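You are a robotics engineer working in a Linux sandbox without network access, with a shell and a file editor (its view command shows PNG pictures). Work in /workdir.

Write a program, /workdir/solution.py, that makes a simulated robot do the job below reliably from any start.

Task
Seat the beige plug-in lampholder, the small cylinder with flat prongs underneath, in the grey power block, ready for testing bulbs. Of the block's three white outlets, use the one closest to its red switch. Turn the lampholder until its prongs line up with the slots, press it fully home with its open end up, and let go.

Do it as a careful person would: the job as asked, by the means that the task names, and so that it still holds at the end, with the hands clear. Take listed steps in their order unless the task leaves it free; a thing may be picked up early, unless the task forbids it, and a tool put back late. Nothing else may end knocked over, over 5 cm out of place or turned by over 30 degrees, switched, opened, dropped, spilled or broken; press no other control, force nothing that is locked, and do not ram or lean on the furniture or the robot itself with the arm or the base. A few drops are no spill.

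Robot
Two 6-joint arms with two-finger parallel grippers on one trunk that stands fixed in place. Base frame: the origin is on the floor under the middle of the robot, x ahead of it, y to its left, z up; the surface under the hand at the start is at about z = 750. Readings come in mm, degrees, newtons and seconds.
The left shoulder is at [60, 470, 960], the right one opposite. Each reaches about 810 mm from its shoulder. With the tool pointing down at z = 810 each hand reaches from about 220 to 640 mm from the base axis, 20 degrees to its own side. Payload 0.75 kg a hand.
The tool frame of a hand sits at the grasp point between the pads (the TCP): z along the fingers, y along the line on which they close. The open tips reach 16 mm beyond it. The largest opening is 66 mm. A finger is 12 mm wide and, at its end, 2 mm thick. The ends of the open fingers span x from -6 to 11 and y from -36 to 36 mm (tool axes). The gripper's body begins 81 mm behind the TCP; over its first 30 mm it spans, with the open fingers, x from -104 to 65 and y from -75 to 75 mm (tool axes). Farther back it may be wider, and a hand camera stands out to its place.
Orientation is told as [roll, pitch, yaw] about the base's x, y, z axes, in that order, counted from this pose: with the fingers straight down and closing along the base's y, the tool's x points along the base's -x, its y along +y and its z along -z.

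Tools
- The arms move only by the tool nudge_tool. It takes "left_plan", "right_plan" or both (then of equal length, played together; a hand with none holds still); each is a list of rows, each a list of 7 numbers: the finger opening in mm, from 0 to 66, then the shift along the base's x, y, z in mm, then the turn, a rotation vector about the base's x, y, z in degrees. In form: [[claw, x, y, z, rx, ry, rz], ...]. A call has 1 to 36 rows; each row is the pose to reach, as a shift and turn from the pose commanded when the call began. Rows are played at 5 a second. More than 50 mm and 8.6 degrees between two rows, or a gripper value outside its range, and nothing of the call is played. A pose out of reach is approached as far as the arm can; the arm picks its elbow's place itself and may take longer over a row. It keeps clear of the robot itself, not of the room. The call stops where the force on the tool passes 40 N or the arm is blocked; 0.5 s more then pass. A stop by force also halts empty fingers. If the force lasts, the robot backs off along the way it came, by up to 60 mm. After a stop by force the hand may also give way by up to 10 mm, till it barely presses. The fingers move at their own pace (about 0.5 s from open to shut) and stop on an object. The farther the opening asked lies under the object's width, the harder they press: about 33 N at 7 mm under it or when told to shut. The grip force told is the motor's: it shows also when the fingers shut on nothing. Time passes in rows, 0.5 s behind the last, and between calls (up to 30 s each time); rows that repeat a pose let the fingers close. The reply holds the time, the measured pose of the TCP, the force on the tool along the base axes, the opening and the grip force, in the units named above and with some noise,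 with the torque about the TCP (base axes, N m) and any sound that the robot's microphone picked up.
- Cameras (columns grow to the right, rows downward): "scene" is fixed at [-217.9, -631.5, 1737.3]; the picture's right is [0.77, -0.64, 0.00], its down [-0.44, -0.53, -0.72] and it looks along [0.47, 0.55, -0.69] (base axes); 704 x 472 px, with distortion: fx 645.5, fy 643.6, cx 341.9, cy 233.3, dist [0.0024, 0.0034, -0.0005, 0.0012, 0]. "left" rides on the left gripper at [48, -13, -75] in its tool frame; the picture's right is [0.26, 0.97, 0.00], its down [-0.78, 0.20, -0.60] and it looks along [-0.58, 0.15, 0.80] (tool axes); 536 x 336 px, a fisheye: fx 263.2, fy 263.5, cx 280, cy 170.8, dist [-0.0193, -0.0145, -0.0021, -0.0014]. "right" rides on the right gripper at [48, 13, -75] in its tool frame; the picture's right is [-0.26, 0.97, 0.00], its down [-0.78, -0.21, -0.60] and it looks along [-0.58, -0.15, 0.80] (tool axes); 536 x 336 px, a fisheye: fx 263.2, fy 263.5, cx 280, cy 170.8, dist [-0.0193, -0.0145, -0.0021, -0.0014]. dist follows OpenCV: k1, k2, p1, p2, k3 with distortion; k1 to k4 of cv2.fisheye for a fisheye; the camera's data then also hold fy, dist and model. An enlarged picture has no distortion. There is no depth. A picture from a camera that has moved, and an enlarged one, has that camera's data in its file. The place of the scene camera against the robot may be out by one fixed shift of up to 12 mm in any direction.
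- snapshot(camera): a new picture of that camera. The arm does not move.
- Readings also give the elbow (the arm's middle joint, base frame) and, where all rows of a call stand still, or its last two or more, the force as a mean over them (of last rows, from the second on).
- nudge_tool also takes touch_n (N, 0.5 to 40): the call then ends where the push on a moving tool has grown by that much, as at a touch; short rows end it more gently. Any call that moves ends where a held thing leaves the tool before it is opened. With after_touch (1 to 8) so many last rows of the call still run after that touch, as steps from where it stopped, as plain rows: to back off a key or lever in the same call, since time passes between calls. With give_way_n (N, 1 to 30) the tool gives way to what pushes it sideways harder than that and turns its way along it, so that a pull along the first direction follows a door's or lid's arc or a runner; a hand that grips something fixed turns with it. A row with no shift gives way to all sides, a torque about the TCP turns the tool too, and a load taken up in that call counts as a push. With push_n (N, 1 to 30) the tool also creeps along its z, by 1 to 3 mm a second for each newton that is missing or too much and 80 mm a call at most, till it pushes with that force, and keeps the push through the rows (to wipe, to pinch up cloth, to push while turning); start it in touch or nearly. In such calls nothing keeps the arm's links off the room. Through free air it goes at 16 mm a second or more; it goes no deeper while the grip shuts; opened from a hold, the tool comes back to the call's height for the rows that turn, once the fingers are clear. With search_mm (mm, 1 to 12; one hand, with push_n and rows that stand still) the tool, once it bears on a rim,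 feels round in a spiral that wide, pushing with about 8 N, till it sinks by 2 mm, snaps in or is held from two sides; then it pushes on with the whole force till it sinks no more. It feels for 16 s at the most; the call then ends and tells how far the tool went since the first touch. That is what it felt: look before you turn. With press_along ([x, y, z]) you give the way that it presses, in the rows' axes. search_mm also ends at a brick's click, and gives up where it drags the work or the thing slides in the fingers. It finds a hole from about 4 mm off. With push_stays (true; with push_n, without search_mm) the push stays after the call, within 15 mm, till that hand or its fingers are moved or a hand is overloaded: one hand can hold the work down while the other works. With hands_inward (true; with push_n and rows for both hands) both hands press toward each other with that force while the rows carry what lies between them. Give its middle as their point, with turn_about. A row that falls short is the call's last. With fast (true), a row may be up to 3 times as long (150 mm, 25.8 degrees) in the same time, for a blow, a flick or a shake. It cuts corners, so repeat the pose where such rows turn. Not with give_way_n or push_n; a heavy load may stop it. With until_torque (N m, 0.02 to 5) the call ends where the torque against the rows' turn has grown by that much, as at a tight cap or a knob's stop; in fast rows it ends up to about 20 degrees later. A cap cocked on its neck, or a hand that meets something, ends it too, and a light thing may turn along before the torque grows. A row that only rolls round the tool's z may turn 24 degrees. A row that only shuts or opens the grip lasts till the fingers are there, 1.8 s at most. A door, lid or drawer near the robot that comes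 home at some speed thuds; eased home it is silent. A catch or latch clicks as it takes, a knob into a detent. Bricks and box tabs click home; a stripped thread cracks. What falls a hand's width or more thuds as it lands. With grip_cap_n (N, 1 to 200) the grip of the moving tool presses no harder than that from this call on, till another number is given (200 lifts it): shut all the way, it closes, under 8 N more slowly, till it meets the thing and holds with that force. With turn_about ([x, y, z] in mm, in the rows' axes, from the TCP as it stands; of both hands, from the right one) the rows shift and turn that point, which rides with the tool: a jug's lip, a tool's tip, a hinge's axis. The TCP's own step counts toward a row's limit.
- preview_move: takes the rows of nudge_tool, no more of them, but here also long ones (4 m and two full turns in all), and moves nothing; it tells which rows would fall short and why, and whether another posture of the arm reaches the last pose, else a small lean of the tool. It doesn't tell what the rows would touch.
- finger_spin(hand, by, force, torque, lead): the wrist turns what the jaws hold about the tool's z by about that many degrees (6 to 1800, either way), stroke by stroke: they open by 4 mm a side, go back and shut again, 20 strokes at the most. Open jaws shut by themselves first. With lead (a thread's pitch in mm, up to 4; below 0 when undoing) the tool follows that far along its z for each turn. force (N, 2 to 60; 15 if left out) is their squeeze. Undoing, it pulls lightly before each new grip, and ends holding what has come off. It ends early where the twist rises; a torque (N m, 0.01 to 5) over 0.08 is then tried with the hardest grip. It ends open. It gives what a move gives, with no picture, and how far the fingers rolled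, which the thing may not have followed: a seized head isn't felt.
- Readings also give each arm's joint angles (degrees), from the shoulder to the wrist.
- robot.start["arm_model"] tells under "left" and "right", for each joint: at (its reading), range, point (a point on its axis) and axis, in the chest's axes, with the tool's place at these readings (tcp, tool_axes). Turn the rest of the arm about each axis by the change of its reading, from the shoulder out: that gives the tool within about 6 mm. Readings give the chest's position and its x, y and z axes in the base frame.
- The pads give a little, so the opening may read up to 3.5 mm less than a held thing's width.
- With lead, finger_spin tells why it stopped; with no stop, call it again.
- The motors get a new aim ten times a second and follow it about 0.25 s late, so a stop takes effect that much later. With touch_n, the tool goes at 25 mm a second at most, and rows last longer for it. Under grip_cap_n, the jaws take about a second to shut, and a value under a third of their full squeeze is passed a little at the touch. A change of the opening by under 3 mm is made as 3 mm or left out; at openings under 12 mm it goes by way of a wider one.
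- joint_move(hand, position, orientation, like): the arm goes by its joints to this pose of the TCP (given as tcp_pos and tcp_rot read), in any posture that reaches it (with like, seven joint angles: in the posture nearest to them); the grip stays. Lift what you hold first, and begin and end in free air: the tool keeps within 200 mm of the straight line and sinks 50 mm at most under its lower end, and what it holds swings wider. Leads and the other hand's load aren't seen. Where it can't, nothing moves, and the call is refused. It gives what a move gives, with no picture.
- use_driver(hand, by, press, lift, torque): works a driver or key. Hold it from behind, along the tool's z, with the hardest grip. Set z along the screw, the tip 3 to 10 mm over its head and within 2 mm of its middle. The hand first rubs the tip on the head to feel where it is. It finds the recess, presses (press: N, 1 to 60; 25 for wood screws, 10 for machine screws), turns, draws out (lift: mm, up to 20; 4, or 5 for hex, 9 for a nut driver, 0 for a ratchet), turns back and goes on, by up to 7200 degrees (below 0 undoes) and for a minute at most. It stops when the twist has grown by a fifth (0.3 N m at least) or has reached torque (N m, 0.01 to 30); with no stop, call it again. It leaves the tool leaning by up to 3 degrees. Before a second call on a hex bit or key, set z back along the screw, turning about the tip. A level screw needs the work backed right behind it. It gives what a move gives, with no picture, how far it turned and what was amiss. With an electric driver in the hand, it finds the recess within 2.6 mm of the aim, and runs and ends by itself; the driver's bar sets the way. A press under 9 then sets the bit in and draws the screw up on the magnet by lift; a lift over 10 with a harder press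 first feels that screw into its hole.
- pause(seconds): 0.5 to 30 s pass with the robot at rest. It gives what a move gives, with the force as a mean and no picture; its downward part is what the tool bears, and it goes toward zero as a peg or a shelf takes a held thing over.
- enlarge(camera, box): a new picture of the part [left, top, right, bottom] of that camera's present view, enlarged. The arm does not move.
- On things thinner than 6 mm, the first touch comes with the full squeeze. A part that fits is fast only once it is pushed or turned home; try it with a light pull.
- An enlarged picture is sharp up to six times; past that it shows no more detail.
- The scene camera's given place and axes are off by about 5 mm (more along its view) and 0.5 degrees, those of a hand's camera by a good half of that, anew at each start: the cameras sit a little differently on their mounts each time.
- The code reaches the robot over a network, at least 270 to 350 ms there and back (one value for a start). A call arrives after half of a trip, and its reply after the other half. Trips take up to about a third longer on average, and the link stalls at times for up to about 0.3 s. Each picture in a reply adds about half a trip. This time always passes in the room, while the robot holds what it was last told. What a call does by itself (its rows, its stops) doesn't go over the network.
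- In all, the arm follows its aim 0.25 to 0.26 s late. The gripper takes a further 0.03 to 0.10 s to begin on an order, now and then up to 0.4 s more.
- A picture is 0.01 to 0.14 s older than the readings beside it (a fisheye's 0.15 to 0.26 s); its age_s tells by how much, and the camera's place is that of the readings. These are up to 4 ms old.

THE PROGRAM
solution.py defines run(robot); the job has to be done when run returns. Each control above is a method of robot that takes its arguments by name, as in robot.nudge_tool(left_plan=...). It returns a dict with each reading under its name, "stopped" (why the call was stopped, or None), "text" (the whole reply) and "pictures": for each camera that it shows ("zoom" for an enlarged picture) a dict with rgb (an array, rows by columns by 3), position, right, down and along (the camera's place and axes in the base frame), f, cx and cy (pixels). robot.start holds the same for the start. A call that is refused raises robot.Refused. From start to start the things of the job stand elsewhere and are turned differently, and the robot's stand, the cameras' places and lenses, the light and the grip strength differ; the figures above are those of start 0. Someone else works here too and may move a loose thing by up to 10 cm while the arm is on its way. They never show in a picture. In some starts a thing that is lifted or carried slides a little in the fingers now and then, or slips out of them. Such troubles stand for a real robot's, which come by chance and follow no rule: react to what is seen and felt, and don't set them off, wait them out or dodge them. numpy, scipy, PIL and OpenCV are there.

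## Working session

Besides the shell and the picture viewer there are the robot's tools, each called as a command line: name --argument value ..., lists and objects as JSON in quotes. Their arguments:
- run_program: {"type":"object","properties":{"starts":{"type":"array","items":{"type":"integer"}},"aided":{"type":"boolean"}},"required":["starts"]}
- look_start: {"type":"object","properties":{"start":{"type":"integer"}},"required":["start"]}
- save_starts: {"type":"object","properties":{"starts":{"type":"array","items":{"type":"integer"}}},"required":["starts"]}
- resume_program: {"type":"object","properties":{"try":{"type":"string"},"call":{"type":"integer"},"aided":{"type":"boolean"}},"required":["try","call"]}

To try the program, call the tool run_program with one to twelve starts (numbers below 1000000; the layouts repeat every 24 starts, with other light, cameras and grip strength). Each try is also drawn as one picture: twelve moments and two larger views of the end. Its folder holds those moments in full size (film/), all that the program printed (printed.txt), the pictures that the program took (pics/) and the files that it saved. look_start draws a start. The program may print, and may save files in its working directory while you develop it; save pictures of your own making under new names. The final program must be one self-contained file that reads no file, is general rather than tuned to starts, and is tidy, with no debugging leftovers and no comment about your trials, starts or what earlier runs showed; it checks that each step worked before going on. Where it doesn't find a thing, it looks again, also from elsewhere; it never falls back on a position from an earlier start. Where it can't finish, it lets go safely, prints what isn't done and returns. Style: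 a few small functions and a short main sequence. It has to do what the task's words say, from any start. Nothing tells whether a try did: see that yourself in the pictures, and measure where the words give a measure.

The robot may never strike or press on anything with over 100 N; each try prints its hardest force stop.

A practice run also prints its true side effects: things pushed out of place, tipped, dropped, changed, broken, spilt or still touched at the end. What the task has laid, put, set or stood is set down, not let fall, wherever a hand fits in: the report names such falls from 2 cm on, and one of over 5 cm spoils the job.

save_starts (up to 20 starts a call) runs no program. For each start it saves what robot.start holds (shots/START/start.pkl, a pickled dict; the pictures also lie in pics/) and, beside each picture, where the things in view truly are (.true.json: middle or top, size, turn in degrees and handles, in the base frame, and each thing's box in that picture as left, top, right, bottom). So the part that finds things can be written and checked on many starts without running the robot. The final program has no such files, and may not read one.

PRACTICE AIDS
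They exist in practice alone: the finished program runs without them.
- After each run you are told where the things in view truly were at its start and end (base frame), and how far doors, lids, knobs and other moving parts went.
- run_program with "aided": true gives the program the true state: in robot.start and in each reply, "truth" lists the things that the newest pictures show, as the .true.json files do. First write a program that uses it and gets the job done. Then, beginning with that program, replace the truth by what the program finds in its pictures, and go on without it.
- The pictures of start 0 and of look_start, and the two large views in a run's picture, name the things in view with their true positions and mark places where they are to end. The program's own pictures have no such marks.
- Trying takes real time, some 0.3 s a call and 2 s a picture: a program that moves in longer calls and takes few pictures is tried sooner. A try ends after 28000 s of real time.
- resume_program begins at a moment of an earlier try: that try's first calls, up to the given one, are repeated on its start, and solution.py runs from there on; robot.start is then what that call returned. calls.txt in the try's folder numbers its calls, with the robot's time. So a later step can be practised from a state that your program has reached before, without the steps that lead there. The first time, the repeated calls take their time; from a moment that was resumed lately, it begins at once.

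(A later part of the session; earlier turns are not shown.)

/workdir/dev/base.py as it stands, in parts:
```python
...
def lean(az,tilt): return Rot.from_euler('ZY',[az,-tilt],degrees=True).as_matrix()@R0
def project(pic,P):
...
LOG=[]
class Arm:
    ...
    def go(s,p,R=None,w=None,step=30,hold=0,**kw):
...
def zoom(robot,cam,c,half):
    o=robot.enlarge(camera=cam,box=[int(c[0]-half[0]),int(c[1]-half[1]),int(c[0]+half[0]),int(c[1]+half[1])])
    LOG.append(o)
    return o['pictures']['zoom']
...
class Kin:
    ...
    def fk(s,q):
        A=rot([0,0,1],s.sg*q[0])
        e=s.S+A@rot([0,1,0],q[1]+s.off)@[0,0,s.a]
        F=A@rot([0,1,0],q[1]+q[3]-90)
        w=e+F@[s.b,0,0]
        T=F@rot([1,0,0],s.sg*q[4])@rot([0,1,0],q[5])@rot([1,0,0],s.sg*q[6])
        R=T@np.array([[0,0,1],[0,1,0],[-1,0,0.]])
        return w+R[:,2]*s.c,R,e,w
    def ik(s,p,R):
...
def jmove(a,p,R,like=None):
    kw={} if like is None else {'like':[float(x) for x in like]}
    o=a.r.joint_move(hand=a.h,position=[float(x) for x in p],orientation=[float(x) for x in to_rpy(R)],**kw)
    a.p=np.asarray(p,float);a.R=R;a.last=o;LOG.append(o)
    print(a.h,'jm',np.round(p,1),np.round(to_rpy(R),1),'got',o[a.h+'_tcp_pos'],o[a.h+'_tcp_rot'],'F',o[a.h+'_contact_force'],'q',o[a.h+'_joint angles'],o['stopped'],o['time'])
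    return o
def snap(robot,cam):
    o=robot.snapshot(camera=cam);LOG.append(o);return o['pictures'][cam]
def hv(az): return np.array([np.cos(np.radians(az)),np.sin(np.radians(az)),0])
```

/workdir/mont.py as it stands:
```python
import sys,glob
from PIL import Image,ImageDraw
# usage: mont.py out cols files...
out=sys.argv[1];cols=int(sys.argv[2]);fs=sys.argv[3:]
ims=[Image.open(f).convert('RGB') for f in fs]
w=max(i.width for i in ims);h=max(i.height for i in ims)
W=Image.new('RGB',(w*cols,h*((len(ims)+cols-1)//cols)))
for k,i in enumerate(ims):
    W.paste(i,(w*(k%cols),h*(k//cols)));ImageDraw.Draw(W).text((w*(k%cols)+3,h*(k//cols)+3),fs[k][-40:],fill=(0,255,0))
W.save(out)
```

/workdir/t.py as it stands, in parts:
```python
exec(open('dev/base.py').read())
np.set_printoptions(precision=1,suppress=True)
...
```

View /workdir/m.png

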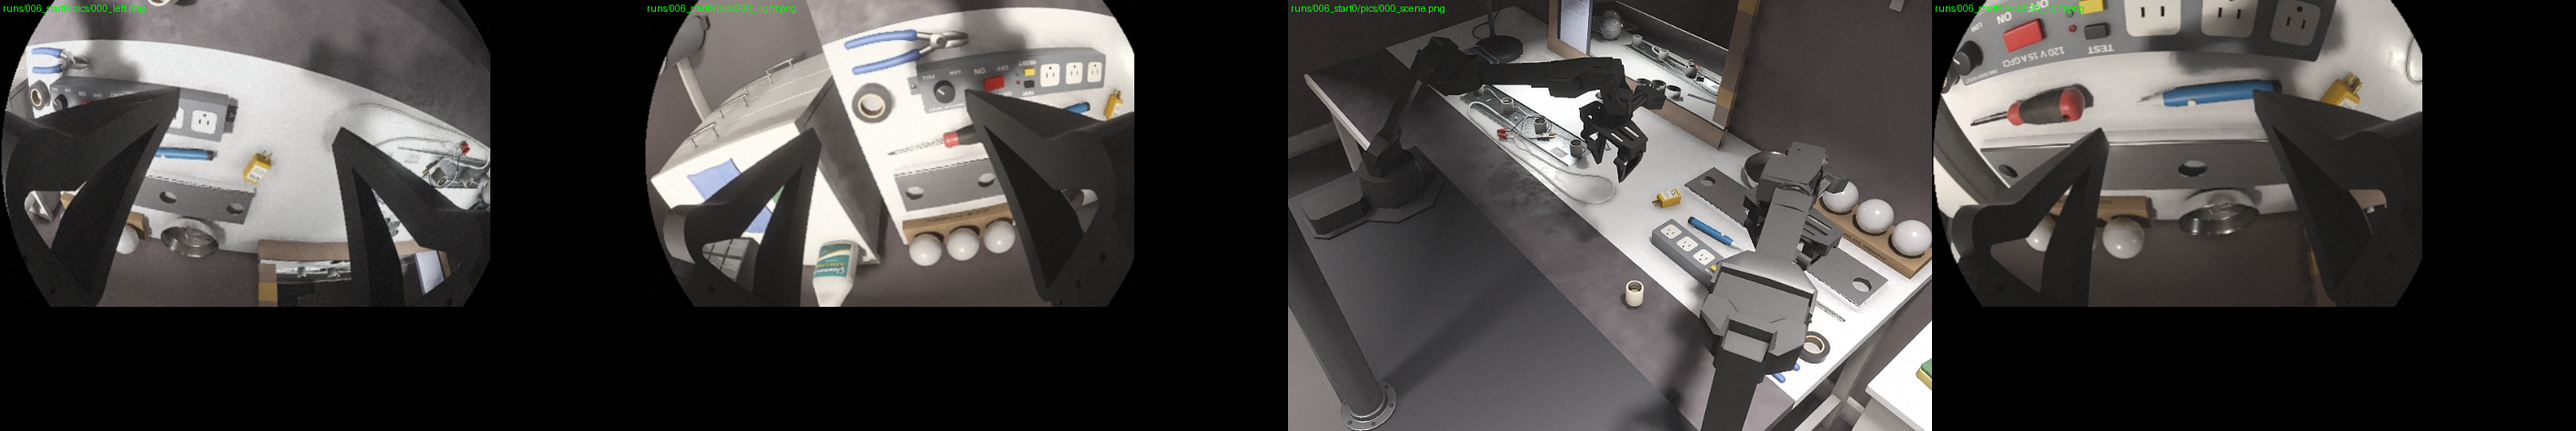

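```bash
cd /workdir; python3 - <<'E'
s=open('dev/base.py').read()
s=s.replace("""    o=robot.enlarge(camera=cam,box=[int(c[0]-half[0]),int(c[1]-half[1]),int(c[0]+half[0]),int(c[1]+half[1])])""","""    W,H=(704,472) if cam=='scene' else (536,336)
    c=[np.clip(c[0],half[0],W-half[0]),np.clip(c[1],half[1],H-half[1])]
    o=robot.enlarge(camera=cam,box=[int(c[0]-half[0]),int(c[1]-half[1]),int(c[0]+half[0]),int(c[1]+half[1])])""")
open('dev/base.py','w').write(s)
E
cat > dev/e2.py <<'E'
def run(robot):
    O=np.array([490,-95,790.])
    a=Arm(robot,'right');b=Arm(robot,'left');k=Kin(robot.start,'right')
    np.set_printoptions(precision=2,suppress=True,linewidth=200)
    b.go([330,250,1030])
    def show(o,tag=''):
        q=np.array(o['right_joint angles']); qs=k.ik(a.p,a.R); qc=min(qs,key=lambda x:np.abs(x-q).sum())
        print('   ',tag,o['time'],'q-qc',q-qc,'dp',np.array(o['right_tcp_pos'])-a.p,'F',o['right_contact_force'])
    R=lean(15,0)
    o=a.go(O+[0,10,0]-R@[10,0,80],R);show(o)
    robot.pause(seconds=2)
    p=snap(robot,'right')
    for dy in [-97,-39,0,45,90]:
        zoom(robot,'right',project(p,O+[0,dy,0])+[-15,0],(45,45))
    zoom(robot,'right',project(p,O),(150,150))
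    R=lean(15,52);h=hv(15)
    a.go(O+[0,0,110],lean(15,10))
    o=a.go(O+[0,0,60],R);show(o)
    for i in range(3): show(robot.pause(seconds=2),'pause')
    for d in [[0,0,5],[0,0,5],[0,0,5],[0,0,5],[0,0,-5],[0,0,-5],[0,0,-5],[0,0,-5],[0,0,-5],[0,5,0],[0,5,0],[0,5,0],[0,-5,0],[0,-5,0],[0,-5,0],[0,-5,0],[5,0,0],[5,0,0],[-5,0,0],[-5,0,0],[-5,0,0]]:
        o=a.go(a.p+d);show(o,str(d));o=robot.pause(seconds=1);show(o,'pause')
    p=snap(robot,'right')
    zoom(robot,'right',project(p,O),(70,70))
    pickle.dump(LOG,open('log.pkl','wb'))
E
cat dev/base.py dev/e2.py > solution.py
```

```text
(no output)
```

run_program --starts '[0]'

```text
start 0: the program ran to its end; ended at 88 s after 59 calls; force stops 0; side effects: none; picture: runs/007_start0/film.png
truly, at the start (base frame, mm): plug-in lampholder middle [311.0, -73.0, 778.0], turned 176.0 degrees; right bench outlet middle [490.0, -95.0, 781.0], turned -90.0 degrees; dimmer knob middle [490.0, -263.0, 797.0], turned to 135.0 degrees (shut -135.0, open 135.0); pliers middle [433.0, -299.0, 758.0], turned 88.0 degrees; power block switch middle [490.0, -192.0, 794.0], turned to -12.0 degrees (shut -12.0, open 12.0); insulating tape middle [500.0, -372.0, 759.0], turned -90.0 degrees; reset button middle [480.0, -134.0, 792.0], slid to -0.0 (shut 0.0, open 3.0); test button middle [500.0, -134.0, 792.0], slid to -0.0 (shut 0.0, open 3.0); cross screwdriver middle [595.0, -275.0, 765.0], turned -84.0 degrees; battery cap middle [575.0, 23.0, 759.0], turned 99.0 degrees; outlet tester middle [578.0, 109.0, 763.0], turned -107.0 degrees; voltage pen middle [585.0, -50.0, 759.0], turned 99.0 degrees; sponge middle [600.0, -570.0, 816.0]; chrome cover plate middle [700.0, -130.0, 760.0], turned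 -90.0 degrees
truly, at the end (base frame, mm): plug-in lampholder middle [311.0, -73.0, 778.0], turned 176.0 degrees; right bench outlet middle [490.0, -95.0, 781.0], turned -90.0 degrees; reset button middle [480.0, -134.0, 792.0], slid to -0.0 (shut 0.0, open 3.0); test button middle [500.0, -134.0, 792.0], slid to -0.0 (shut 0.0, open 3.0); power block switch middle [490.0, -192.0, 794.0], turned to -12.0 degrees (shut -12.0, open 12.0); voltage pen button middle [588.0, -64.0, 770.0], slid to -0.0 (shut 0.0, open 2.0); voltage pen middle [585.0, -50.0, 759.0], turned 99.0 degrees; battery cap middle [575.0, 23.0, 759.0], turned 99.0 degrees; dimmer knob middle [490.0, -263.0, 797.0], turned to 135.0 degrees (shut -135.0, open 135.0); cross screwdriver middle [595.0, -275.0, 765.0], turned -84.0 degrees; pliers middle [433.0, -299.0, 758.0], turned 88.0 degrees; chrome cover plate middle [700.0, -130.0, 760.0], turned -90.0 degrees; outlet tester middle [578.0, 109.0, 763.0], turned -107.0 degrees; insulating tape middle [500.0, -372.0, 759.0], turned -90.0 degrees; fourth lampholder middle [529.0, 403.0, 767.0], turned to 0.0 degrees (shut -2.0, open 2.0); parts dish middle [840.0, -5.0, 771.0], turned -90.0 degrees
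truly, parts that move: dimmer knob turns from -135 (shut) to 135 (open) degrees: 135 at the start, 135 to 135 on the way, 135 at the end; power block switch turns from -12 (shut) to 12 (open) degrees: -12 at the start, -12 to -12 on the way, -12 at the end; reset button slides from 0 (shut) to 3 (open) mm: -0 at the start, -0 to -0 on the way, -0 at the end; test button slides from 0 (shut) to 3 (open) mm: -0 at the start, -0 to -0 on the way, -0 at the end; fourth lampholder turns from -2 (shut) to 2 (open) degrees: 0 at the start, 0 to 0 on the way, 0 at the end; voltage pen button slides from 0 (shut) to 2 (open) mm: -0 at the start, -0 to -0 on the way, -0 at the end
] F [8.3, 10.9, -4.0]
    pause 68.5 q-qc [ 0.15  1.07  0.    0.42 -1.23  0.15  1.14] dp [ -3.2  -1.6 -11.9] F [6.7, 9.6, -5.3]
right cmd [ 490. -100.  845.] [  0. -52.  15.] got [486.7, -101.1, 829.8] [-1.5, -51.1, 16.4] F [8.4, 11.9, -7.0] q [50.1, 35.2, 0.0, 100.7, -92.2, 26.9, 115.4] w 66.0 None []
    [0, -5, 0] 69.6 q-qc [ 0.27  1.58  0.    0.18 -1.11  0.15  0.99] dp [ -3.3  -1.1 -15.2] F [8.4, 11.9, -7.0]
    pause 71.5 q-qc [ 0.17  1.58  0.    0.38 -1.31  0.15  1.29] dp [ -3.8  -1.8 -15.6] F [8.6, 11.5, -8.0]
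right cmd [ 495. -100.  845.] [  0. -52.  15.] got [489.3, -105.4, 828.9] [-1.6, -50.8, 16.4] F [-4.3, -3.5, -4.6] q [49.4, 35.1, 0.0, 100.9, -92.2, 26.5, 115.1] w 66.0 None []
    [5, 0, 0] 72.6 q-qc [ 0.08  1.05  0.    1.26 -1.63  0.12  1.66] dp [ -5.7  -5.4 -16.1] F [-4.3, -3.5, -4.6]
    pause 74.4 q-qc [ 0.08  1.05  0.    1.06 -1.63  0.02  1.56] dp [ -4.9  -4.9 -15. ] F [-3.7, -3.2, -4.0]
right cmd [ 500. -100.  845.] [  0. -52.  15.] got [495.5, -104.7, 833.3] [-1.3, -51.2, 16.2] F [-6.9, -6.8, -1.9] q [48.9, 35.1, 0.0, 100.0, -91.7, 26.1, 114.0] w 66.0 None []
    [5, 0, 0] 75.5 q-qc [ 0.07  0.6   0.    1.25 -1.69  0.08  1.57] dp [ -4.5  -4.7 -11.7] F [-6.9, -6.8, -1.9]
    pause 77.4 q-qc [-0.03  0.6   0.    1.15 -1.69 -0.02  1.47] dp [ -3.8  -4.3 -10.7] F [-5.2, -4.4, -1.8]
right cmd [ 495. -100.  845.] [  0. -52.  15.] got [494.9, -102.5, 834.6] [-0.9, -51.3, 16.1] F [5.4, 4.2, -5.1] q [49.1, 35.1, 0.0, 99.9, -91.7, 26.0, 114.1] w 66.0 None []
    [-5, 0, 0] 78.5 q-qc [-0.22  1.05  0.    0.26 -1.13 -0.38  0.66] dp [ -0.1  -2.5 -10.4] F [5.4, 4.2, -5.1]
    pause 80.3 q-qc [-0.12  0.95  0.    0.26 -1.13 -0.28  0.86] dp [ -1.2  -1.9 -10.4] F [5.0, 5.3, -3.1]
right cmd [ 490. -100.  845.] [  0. -52.  15.] got [489.1, -101.9, 831.7] [-0.9, -51.1, 15.9] F [9.7, 10.2, -5.8] q [49.7, 35.0, 0.0, 100.6, -92.0, 26.4, 115.2] w 66.0 None []
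    [-5, 0, 0] 81.4 q-qc [-0.13  1.38  0.    0.08 -0.91 -0.35  0.79] dp [ -0.9  -1.9 -13.3] F [9.7, 10.2, -5.8]
    pause 83.3 q-qc [-0.13  1.38  0.    0.18 -1.01 -0.35  0.79] dp [ -1.3  -2.1 -13.3] F [9.2, 8.7, -5.4]
right cmd [ 485. -100.  845.] [  0. -52.  15.] got [483.7, -104.3, 827.6] [-1.4, -50.6, 16.3] F [11.9, 11.9, -9.5] q [50.0, 34.9, 0.0, 101.6, -92.5, 26.7, 116.0] w 66.0 None []
    [-5, 0, 0] 84.4 q-qc [-0.34  1.71  0.    0.22 -0.94 -0.43  0.66] dp [ -1.3  -4.3 -17.4] F [11.9, 11.9, -9.5]
    pause 86.2 q-qc [-0.24  1.61  0.    0.42 -1.04 -0.43  0.66] dp [ -1.9  -4.1 -16.8] F [10.3, 9.8, -10.1]
```

```bash
cd /workdir; d=$(ls -d runs/* | tail -1); grep -v "^right cmd" $d/printed.txt;  python3 mont.py m.png 3 $(ls $d/pics/*.png | tail -9)
```

```text
left cmd [ 330  250 1030] [ 0.7  0.5 -0.1] got [331.2, 248.8, 1031.3] [0.7, 1.1, -0.1] F [12.4, -11.1, 5.0] q [39.1, -0.7, 0.0, 96.3, 0.2, 85.7, 39.0] w 66.0 None []
     5.0 q-qc [-0.2  -1.33  0.    2.79  0.2  -1.56  0.2 ] dp [-0.66 -2.69 -1.1 ] F [-23.5, -20.6, -3.4]
     15.3 q-qc [-0.25  0.11  0.    0.05  0.35 -0.26 -0.17] dp [ 0.8 -2.4 -2.6] F [5.6, 4.6, 0.3]
    pause 18.2 q-qc [-0.25  0.11  0.    0.35 -0.75 -0.26  0.33] dp [ 0.3 -2.2 -2.8] F [4.6, 4.6, 1.5]
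    pause 21.0 q-qc [-0.15  0.11  0.    0.45 -0.75 -0.26  0.33] dp [ 0.  -2.3 -3.3] F [2.7, 3.2, 1.8]
    pause 23.9 q-qc [-0.15  0.11  0.    0.45 -0.75 -0.16  0.33] dp [-0.3 -2.5 -3.8] F [1.8, 1.6, 1.0]
    [0, 0, 5] 24.9 q-qc [-0.15  0.74  0.    0.5  -1.19 -0.19  0.73] dp [-1.2 -3.4 -9.7] F [5.0, 3.4, -4.0]
    pause 26.8 q-qc [-0.15  0.74  0.    0.6  -1.09 -0.19  0.73] dp [-1.4 -3.6 -9.8] F [4.5, 4.5, -4.3]
    [0, 0, 5] 27.9 q-qc [-0.15  1.37  0.    0.66 -1.33 -0.23  1.04] dp [ -2.3  -4.5 -16.2] F [3.2, 5.2, -7.1]
    pause 29.8 q-qc [-0.15  1.37  0.    0.66 -1.23 -0.23  1.04] dp [ -2.2  -4.4 -15.7] F [4.2, 4.7, -7.6]
    [0, 0, 5] 31.0 q-qc [-0.15  1.79  0.    0.74 -1.39 -0.29  1.36] dp [ -2.9  -5.1 -20.3] F [7.0, 5.8, -8.5]
    pause 32.8 q-qc [-0.15  1.59  0.    0.74 -1.39 -0.29  1.36] dp [ -3.   -4.8 -19.3] F [6.2, 6.2, -9.6]
    [0, 0, 5] 33.9 q-qc [-0.15  1.8   0.    0.84 -1.35 -0.37  1.19] dp [ -3.5  -5.3 -21.4] F [3.7, 3.0, -8.8]
    pause 35.8 q-qc [-0.15  1.7   0.    0.84 -1.25 -0.37  1.09] dp [ -3.4  -4.6 -20.7] F [2.8, 2.4, -8.4]
    [0, 0, -5] 36.8 q-qc [-0.15  1.09  0.    0.74 -1.29 -0.29  1.16] dp [ -2.1  -3.8 -13.6] F [2.5, 2.4, -2.8]
    pause 38.7 q-qc [-0.15  1.09  0.    0.64 -1.39 -0.29  1.16] dp [ -2.   -3.6 -13.2] F [1.2, 2.2, -2.0]
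    [0, 0, -5] 39.8 q-qc [-0.15  0.47  0.    0.56 -1.13 -0.23  1.04] dp [-1.1 -2.7 -6.8] F [2.2, 1.0, -0.2]
    pause 41.6 q-qc [-0.15  0.47  0.    0.56 -1.13 -0.23  1.04] dp [-1.2 -2.6 -6.8] F [1.3, 1.8, -0.4]
    [0, 0, -5] 42.7 q-qc [-0.15 -0.16  0.    0.6  -1.09 -0.19  0.93] dp [-0.5 -1.4 -0.4] F [-1.8, -2.1, 4.4]
    pause 44.5 q-qc [-0.05 -0.16  0.    0.5  -1.19 -0.19  0.93] dp [-0.5 -1.3 -0.6] F [-2.6, -2.2, 3.9]
    [0, 0, -5] 45.7 q-qc [-0.05 -0.49  0.    0.45 -1.05 -0.16  0.93] dp [ 0.  -0.9  2.9] F [-2.4, -0.1, 5.0]
    pause 47.5 q-qc [-0.05 -0.49  0.    0.55 -1.25 -0.16  1.13] dp [-0.1 -0.9  2.4] F [-1.5, -1.0, 4.9]
    [0, 0, -5] 48.7 q-qc [-0.05 -0.73  0.    0.52 -1.23 -0.15  1.04] dp [ 0.2 -0.4  5.2] F [2.0, 2.3, 5.2]
    pause 50.6 q-qc [-0.05 -0.53  0.    0.62 -1.33 -0.15  1.24] dp [ 0.2 -0.8  3.3] F [-0.3, 0.8, 4.8]
    [0, 5, 0] 51.7 q-qc [-0.17 -0.56  0.    1.47 -1.83 -0.37  1.88] dp [-3.  -3.9 -1.4] F [-8.6, -12.7, 4.5]
    pause 53.6 q-qc [-0.07 -0.56  0.    1.37 -1.83 -0.37  1.78] dp [-2.7 -3.4 -1.1] F [-7.2, -11.6, 4.7]
    [0, 5, 0] 54.8 q-qc [-0.18 -0.39  0.    1.24 -1.82 -0.49  1.82] dp [-1.7 -3.8 -1.7] F [-8.7, -13.3, 4.3]
    pause 56.6 q-qc [-0.08 -0.39  0.    1.14 -1.62 -0.39  1.52] dp [-1.8 -2.8 -1.2] F [-6.6, -10.1, 4.9]
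    [0, 5, 0] 57.7 q-qc [-0.18 -0.53  0.    1.43 -1.88 -0.42  1.84] dp [-2.5 -4.  -1.5] F [-9.2, -12.1, 6.3]
    pause 59.5 q-qc [-0.08 -0.43  0.    1.23 -1.68 -0.32  1.74] dp [-2.3 -2.9 -1.2] F [-8.1, -11.3, 5.0]
    [0, -5, 0] 60.6 q-qc [ 0.12  0.11  0.    0.34 -1.42  0.01  1.32] dp [-1.4  1.  -1.1] F [4.0, 5.7, 1.1]
    pause 62.5 q-qc [ 0.12  0.11  0.    0.44 -1.42  0.01  1.32] dp [-1.6 -0.1 -2.2] F [3.4, 6.0, 0.8]
    [0, -5, 0] 63.6 q-qc [ 0.23  0.64  0.    0.37 -1.13  0.13  1.08] dp [-2.3 -0.7 -7. ] F [5.1, 9.6, -3.6]
    pause 65.5 q-qc [ 0.13  0.64  0.    0.47 -1.13  0.13  1.08] dp [-2.6 -1.2 -7.4] F [4.6, 8.3, -3.0]
    [0, -5, 0] 66.5 q-qc [ 0.25  1.17  0.    0.32 -1.13  0.15  1.04] dp [ -3.   -1.2 -11.6] F [8.3, 10.9, -4.0]
    pause 68.5 q-qc [ 0.15  1.07  0.    0.42 -1.23  0.15  1.14] dp [ -3.2  -1.6 -11.9] F [6.7, 9.6, -5.3]
    [0, -5, 0] 69.6 q-qc [ 0.27  1.58  0.    0.18 -1.11  0.15  0.99] dp [ -3.3  -1.1 -15.2] F [8.4, 11.9, -7.0]
    pause 71.5 q-qc [ 0.17  1.58  0.    0.38 -1.31  0.15  1.29] dp [ -3.8  -1.8 -15.6] F [8.6, 11.5, -8.0]
    [5, 0, 0] 72.6 q-qc [ 0.08  1.05  0.    1.26 -1.63  0.12  1.66] dp [ -5.7  -5.4 -16.1] F [-4.3, -3.5, -4.6]
    pause 74.4 q-qc [ 0.08  1.05  0.    1.06 -1.63  0.02  1.56] dp [ -4.9  -4.9 -15. ] F [-3.7, -3.2, -4.0]
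    [5, 0, 0] 75.5 q-qc [ 0.07  0.6   0.    1.25 -1.69  0.08  1.57] dp [ -4.5  -4.7 -11.7] F [-6.9, -6.8, -1.9]
    pause 77.4 q-qc [-0.03  0.6   0.    1.15 -1.69 -0.02  1.47] dp [ -3.8  -4.3 -10.7] F [-5.2, -4.4, -1.8]
    [-5, 0, 0] 78.5 q-qc [-0.22  1.05  0.    0.26 -1.13 -0.38  0.66] dp [ -0.1  -2.5 -10.4] F [5.4, 4.2, -5.1]
    pause 80.3 q-qc [-0.12  0.95  0.    0.26 -1.13 -0.28  0.86] dp [ -1.2  -1.9 -10.4] F [5.0, 5.3, -3.1]
    [-5, 0, 0] 81.4 q-qc [-0.13  1.38  0.    0.08 -0.91 -0.35  0.79] dp [ -0.9  -1.9 -13.3] F [9.7, 10.2, -5.8]
    pause 83.3 q-qc [-0.13  1.38  0.    0.18 -1.01 -0.35  0.79] dp [ -1.3  -2.1 -13.3] F [9.2, 8.7, -5.4]
    [-5, 0, 0] 84.4 q-qc [-0.34  1.71  0.    0.22 -0.94 -0.43  0.66] dp [ -1.3  -4.3 -17.4] F [11.9, 11.9, -9.5]
    pause 86.2 q-qc [-0.24  1.61  0.    0.42 -1.04 -0.43  0.66] dp [ -1.9  -4.1 -16.8] F [10.3, 9.8, -10.1]
```

View /workdir/m.png

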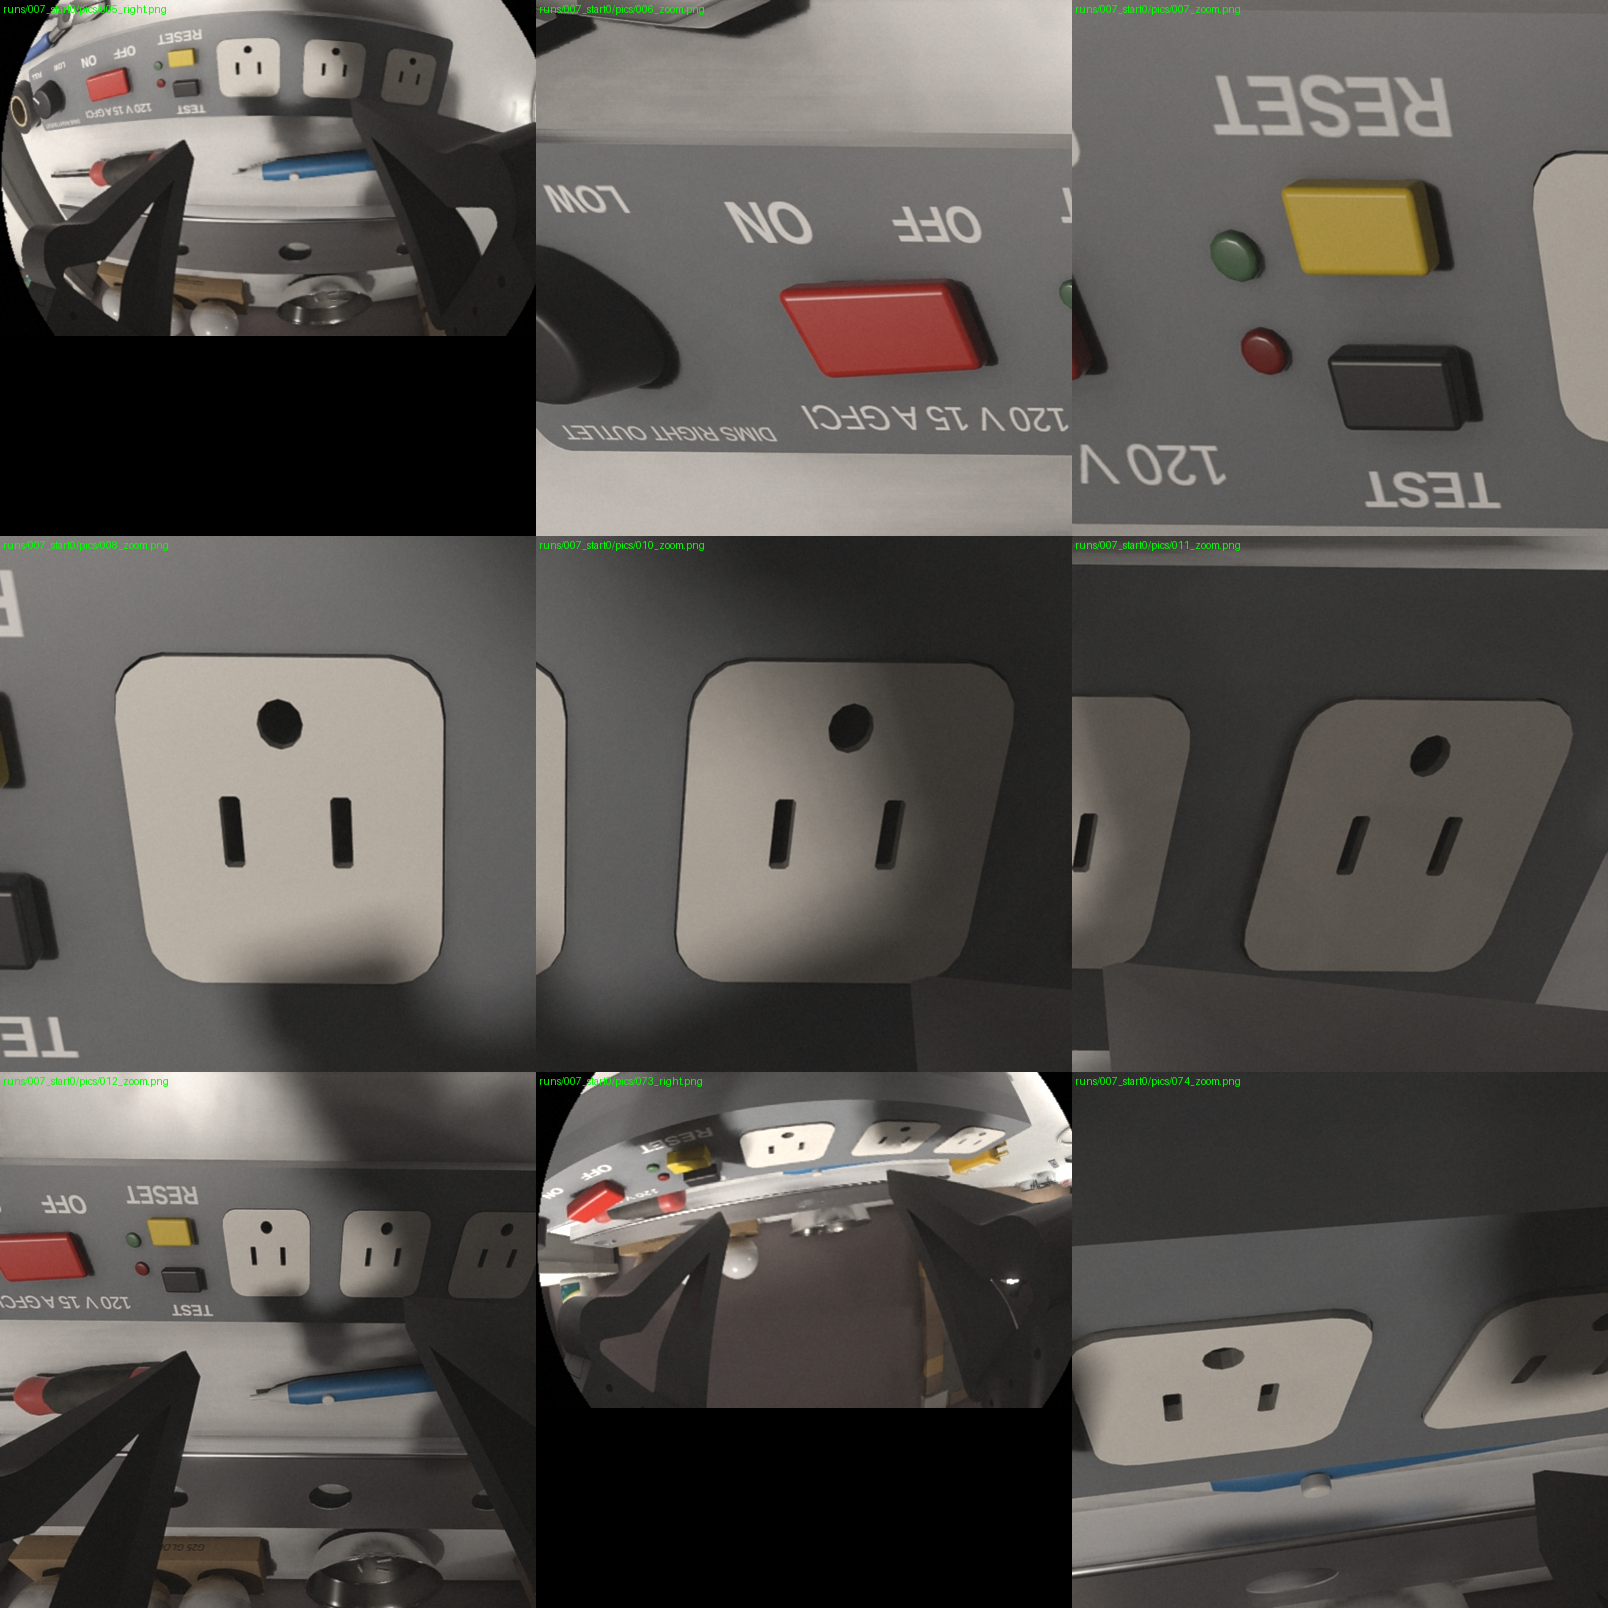

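```bash
cd /workdir; cat > t.py <<'E'
exec(open('dev/base.py').read())
from scipy.optimize import least_squares
from scipy.ndimage import map_coordinates
np.set_printoptions(precision=3,suppress=True,linewidth=200)
L=pickle.load(open('runs/007_start0/log.pkl','rb'))
Z=[o['pictures']['zoom'] for o in L if 'zoom' in o['pictures']]
for z in Z: print({k:v for k,v in z.items() if k!='rgb'})
def model(g):
    pitch,rc,sy,sx,sw,sl,gx,gr,hx=g
    P=[];N=[];I=[]
    for k in range(3):
        y0=k*pitch
        def add(x,y,nx,ny): P.append([x,y+y0,0]);N.append([nx,ny,0]);I.append(k)
        for t in np.linspace(-10,10,9):
            add(hx,t,-1,0);add(-hx,t,1,0);add(t,18,0,-1);add(t,-18,0,1)
        for s in(-1,1):
            for t in np.linspace(-.3,.3,5):
                add(sx+t*sl,s*sy+sw/2,0,1);add(sx+t*sl,s*sy-sw/2,0,-1)
            for t in (-.15,0,.15):
                add(sx+sl/2,s*sy+t*sw,1,0);add(sx-sl/2,s*sy+t*sw,-1,0)
        for a in np.arange(12)*np.pi/6: add(gx+gr*np.cos(a),gr*np.sin(a),np.cos(a),np.sin(a))
        for a in(-1,1):
            for b in(-1,1):
                for t in np.radians([25,45,65]): add(a*(hx-rc+rc*np.cos(t)),b*(18-rc+rc*np.sin(t)),-a*np.cos(t),-b*np.sin(t))
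    return np.array(P),np.array(N,float),np.array(I)
O=np.array([490,-95,790.])
def world(x,P): return (P@Rot.from_rotvec(x[3:6]).as_matrix().T)+O+x[:3]
# init from hand-picked hole centres
pts=[(2,[280,188],[-11.9,0,0]),(2,[232,296],[0,-6.35,0]),(2,[342,297],[0,6.35,0]),(3,[315,192],[-11.9,50,0]),(3,[246,298],[0,50-6.35,0]),(3,[354,298],[0,56.35,0]),(4,[358,220],[-11.9,100,0]),(4,[281,310],[0,93.65,0]),(4,[372,310],[0,106.35,0])]
r=least_squares(lambda x:np.concatenate([project(Z[i],world(x,np.array(P,float)))-np.array(u) for i,u,P in pts]),np.zeros(6));print(r.x,r.fun)
x=np.r_[r.x,50,6,6.35,0,2.4,8,-11.9,2.5,18]
for it,rng in enumerate([14,8,4,3]):
    P,N,I=model(x[6:]);obs=[]
    for k in range(3):
        z=Z[2+k];g=cv2.GaussianBlur(z['rgb'].astype(np.float32).mean(2),(0,0),1)
        u=project(z,world(x,P[I==k]));T=np.cross(N[I==k],[0,0,1]);t=project(z,world(x,P[I==k]+T*.1))-u;t/=np.linalg.norm(t,axis=1)[:,None]
        n=np.c_[-t[:,1],t[:,0]];n*=np.sign(((project(z,world(x,P[I==k]+N[I==k]*.1))-u)*n).sum(1))[:,None]
        s=np.arange(-rng,rng+.01,.1);q=u[:,None]+n[:,None]*s[None,:,None]
        pr=map_coordinates(g,[q[...,1],q[...,0]],order=3);d=np.gradient(pr,axis=1);j=d.argmax(1)
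        obs.append((u+n*s[j][:,None],n))
    def f(x):
        P,N,I=model(x[6:])
        return np.concatenate([((project(Z[2+k],world(x,P[I==k]))-obs[k][0])*obs[k][1]).sum(1) for k in range(3)])
    r=least_squares(f,x,loss='cauchy',f_scale=.5);x=r.x;print(x,np.median(np.abs(r.fun)))
print(np.degrees(x[3:6]))
E
python3 t.py
```

```text
{'position': array([450.3, -85.5, 943.3]), 'right': array([0.005, 1.   , 0.005]), 'down': array([ 0.802, -0.007,  0.597]), 'along': array([ 0.597,  0.001, -0.802]), 'f': 649.4, 'cx': 888.3, 'cy': 595.4, 'age_s': 0.184}
{'position': array([450.2, -85.5, 943.3]), 'right': array([0.004, 1.   , 0.005]), 'down': array([ 0.802, -0.007,  0.597]), 'along': array([ 0.597,  0.002, -0.802]), 'f': 1091.0, 'cx': 752.7, 'cy': 760.8, 'age_s': 0.202}
{'position': array([450.2, -85.4, 943.3]), 'right': array([0.004, 1.   , 0.005]), 'down': array([ 0.802, -0.007,  0.597]), 'along': array([ 0.597,  0.002, -0.802]), 'f': 1234.9, 'cx': 445.4, 'cy': 807.0, 'age_s': 0.198}
{'position': array([450.2, -85.4, 943.3]), 'right': array([0.004, 1.   , 0.005]), 'down': array([ 0.802, -0.007,  0.597]), 'along': array([ 0.597,  0.002, -0.802]), 'f': 1216.1, 'cx': 32.1, 'cy': 797.3, 'age_s': 0.183}
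{'position': array([450.2, -85.4, 943.2]), 'right': array([0.004, 1.   , 0.005]), 'down': array([ 0.802, -0.007,  0.597]), 'along': array([ 0.597,  0.002, -0.802]), 'f': 1031.5, 'cx': -259.7, 'cy': 729.3, 'age_s': 0.198}
{'position': array([450.2, -85.3, 943.2]), 'right': array([0.004, 1.   , 0.005]), 'down': array([ 0.802, -0.007,  0.597]), 'along': array([ 0.597,  0.002, -0.802]), 'f': 327.8, 'cx': 310.7, 'cy': 319.6, 'age_s': 0.193}
{'position': array([ 394.6, -116.6,  837.6]), 'right': array([-0.099,  0.978,  0.183]), 'down': array([ 0.08 , -0.176,  0.981]), 'along': array([ 0.992,  0.112, -0.06 ]), 'f': 782.9, 'cx': 240.4, 'cy': 627.8, 'age_s': 0.172}
[-1.649 -8.14   2.223  0.011  0.095 -0.011] [-0.701 -1.104  1.322  0.506  0.265  0.52   0.667 -1.157 -0.382  0.538 -1.108  1.552  2.239 -1.329 -1.239 -0.152 -1.219  0.711]
[ -2.01   -8.127   3.426   0.008   0.032  -0.013  49.803   6.22    6.333   0.007   2.377   7.863 -11.45    2.49   18.004] 0.09100627828487054
[ -1.998  -8.129   3.392   0.008   0.033  -0.013  49.809   6.147   6.333   0.003   2.381   7.869 -11.462   2.504  18.016] 0.07091472485571343
[ -1.997  -8.129   3.386   0.008   0.033  -0.013  49.811   6.156   6.333   0.004   2.378   7.869 -11.462   2.503  18.016] 0.08744817618183376
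[ -1.996  -8.13    3.383   0.008   0.033  -0.013  49.811   6.154   6.334   0.005   2.378   7.869 -11.462   2.503  18.016] 0.0940898356488358
[ 0.459  1.869 -0.722]
```

```bash
cd /workdir; cat >> dev/base.py <<'E'
def jac(k,q):
    p,R,_,_=k.fk(q);J=[]
    for j in [0,1,3,4,5,6]:
        d=np.array(q,float);d[j]+=.01;p2,R2,_,_=k.fk(d)
        J.append(np.r_[(p2-p)/1000,Rot.from_matrix(R2@R.T).as_rotvec()]/np.radians(.01))
    return np.array(J).T
E
cat > t.py <<'E'
exec(open('dev/base.py').read())
np.set_printoptions(precision=3,suppress=True,linewidth=200)
s=pickle.load(open('shots/0/start.pkl','rb'));k=Kin(s,'right')
L=pickle.load(open('runs/007_start0/log.pkl','rb'))
print(L[-5]['text'])
import re
lines=open('runs/007_start0/printed.txt').read().split('\n')
D=[];T=[]
for l in lines:
    m=re.search(r' ([\d.]+) q-qc \[(.*?)\]',l)
    if m and float(m.group(1))>15:
        t=float(m.group(1));dq=np.array(m.group(2).split(),float)[[0,1,3,4,5,6]]
        o=[o for o in L if o['time']==t]
        if not o: continue
        o=o[0]
        tau=jac(k,o['right_joint angles']).T@np.r_[o['right_contact_force'],o['right_moment']]
        D.append(dq);T.append(tau)
D=np.array(D);T=np.array(T)
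for j in range(6):
    c=np.polyfit(np.radians(D[:,j]),T[:,j],1);print(j,c,np.std(T[:,j]-np.polyval(c,np.radians(D[:,j]))),T[:,j].min(),T[:,j].max(),D[:,j].min(),D[:,j].max())
E
python3 t.py
python3 - <<'E'
exec(open('/workdir/dev/base.py').read())
from PIL import Image,ImageDraw
ims=[]
for i in [7,9,13,23,19,2]:
    s=pickle.load(open(f'/workdir/shots/{i}/start.pkl','rb'));p=s['pictures']['scene']
    im=Image.fromarray(np.clip(p['rgb'].astype(float)**0.7*255**0.3,0,255).astype(np.uint8));d=ImageDraw.Draw(im)
    for x,z,c in [(170,833,'red'),(170,790,'green'),(170,750,'blue')]:
        u=project(p,[[x,y,z] for y in np.linspace(-400,400,17)])
        for a in u: d.ellipse([a[0]-1.5,a[1]-1.5,a[0]+1.5,a[1]+1.5],fill=c)
    ims.append(im)
W=Image.new('RGB',(704*2,472*3))
for n,im in enumerate(ims): W.paste(im,(704*(n%2),472*(n//2)))
W.save('/workdir/m.png')
E
```

```text
time: 78.5
left_tcp_pos: [329.4, 251.5, 1034.6]
left_tcp_rot: [0.2, 0.7, 0.0]
left_contact_force: [1.8, -1.2, -0.3]
left_moment: [0.0, 0.01, 0.03]
left_width: 66.0
left_grip_force: 0.0
left_joint angles: [38.9, -1.8, 0.0, 96.9, 0.3, 85.5, 38.8]
left_elbow: [99.0, 437.9, 1261.8]
right_tcp_pos: [494.9, -102.5, 834.6]
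right_tcp_rot: [-0.9, -51.3, 16.1]
right_contact_force: [5.4, 4.2, -5.1]
right_moment: [0.15, 0.14, 0.29]
right_width: 66.0
right_grip_force: 0.0
right_joint angles: [49.1, 35.1, 0.0, 99.9, -91.7, 26.0, 114.1]
right_elbow: [204.9, -303.0, 1170.9]
right joints allow a turn about the tool's z of: [60.0, -290.0]
chest position: [-0.0, 0.1, 960.0]
chest axes: [[1.0, 0.0, 0.0], [0.0, 1.0, 0.0], [0.0, 0.0, 1.0]]Traceback (most recent call last):
  File "/workdir/t.py", line 13, in <module>
    o=[o for o in L if o['time']==t]
                       ~^^^^^^^^
KeyError: 'time'
```

View /workdir/m.png

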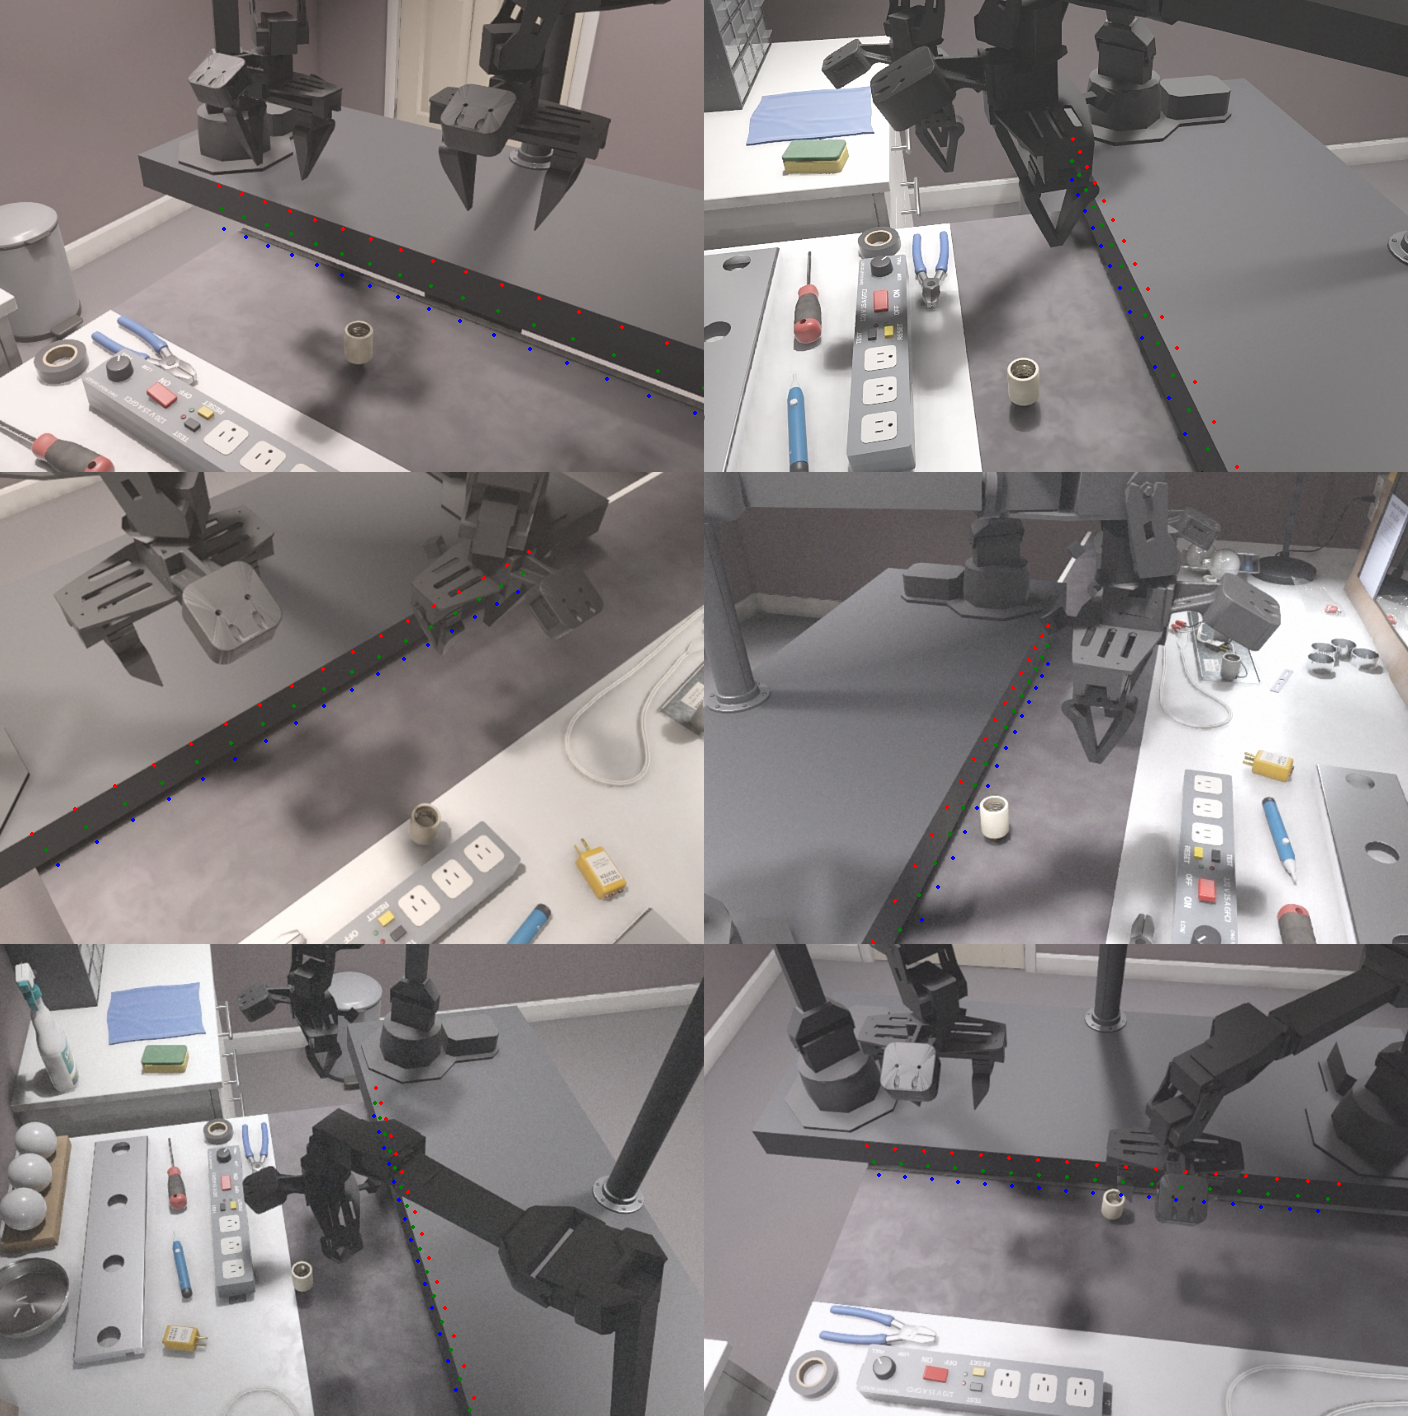

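```bash
cd /workdir; sed -i "s/o\['time'\]==t/o.get('time')==t/" t.py; python3 t.py | tail -6; python3 - <<'E'
import pickle
L=pickle.load(open('/workdir/runs/007_start0/log.pkl','rb'))
print(L[-1].keys(),L[-1]['text']);print(L[-2].keys(),L[-2]['text'])
E
```

```text
0 [165.807   0.319] 0.8589398166828838 -2.028281268609397 1.8258050144657325 -0.34 0.27
1 [135.739  -0.783] 0.8981073262695114 -3.2722370036484136 4.33465850465059 -0.73 1.8
2 [294.535  -3.575] 0.8299755516695617 -3.246393644513705 3.901378708148952 0.05 1.47
3 [-34.225  -0.772] 0.2834306840954205 -0.5264457969924208 0.6451109301567415 -1.88 0.35
4 [-26.068  -0.359] 0.8352412820354904 -1.7711307351556282 1.2407057450406114 -0.49 0.15
5 [-3.309  0.089] 0.06182432262046604 -0.07417702891215375 0.11264744921221592 -0.17 1.88
dict_keys(['stopped', 'text', '2.97 times; it has an f, cx and cy of its own', 'pictures']) 2.97 times; it has an f, cx and cy of its own
dict_keys(['stopped', 'text', 'taken', 'pictures']) taken
```

```bash
cd /workdir; cat > dev/e3.py <<'E'
def run(robot):
    O=np.array([490,-95,790.])
    a=Arm(robot,'right');b=Arm(robot,'left');k=Kin(robot.start,'right')
    np.set_printoptions(precision=2,suppress=True,linewidth=200)
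    b.go([330,250,1030])
    R=lean(10,50);p=O+[0,0,110]
    q0=k.ik(p,R)[0];print(k.ik(p,R))
    jmove(a,p,R,q0)
    data=[]
    def goq(q,hold=0):
        p,R,_,_=k.fk(q)
        o=a.go(p,R,hold=hold);data.append((q.copy(),o))
    def wait(q,t):
        o=robot.pause(seconds=t);data.append((q.copy(),o))
    wait(q0,2)
    q=q0.copy()
    J=[0,1,3,4,5,6]
    for s in [1,1,1,1,1,1,-1,-1,-1,-1,-1,-1,-1,-1,-1,-1,-1,-1,1,1,1,1,1,1,1,1,1,1]:
        q[J]+=s*np.array([.2,-.5,.4,.6,.4,.6])
        goq(q);wait(q,1)
    for t in [1,2,4,8,16]: wait(q,t)
    pickle.dump(data,open('log.pkl','wb'))
E
cat dev/base.py dev/e3.py > solution.py
```

```text
(no output)
```

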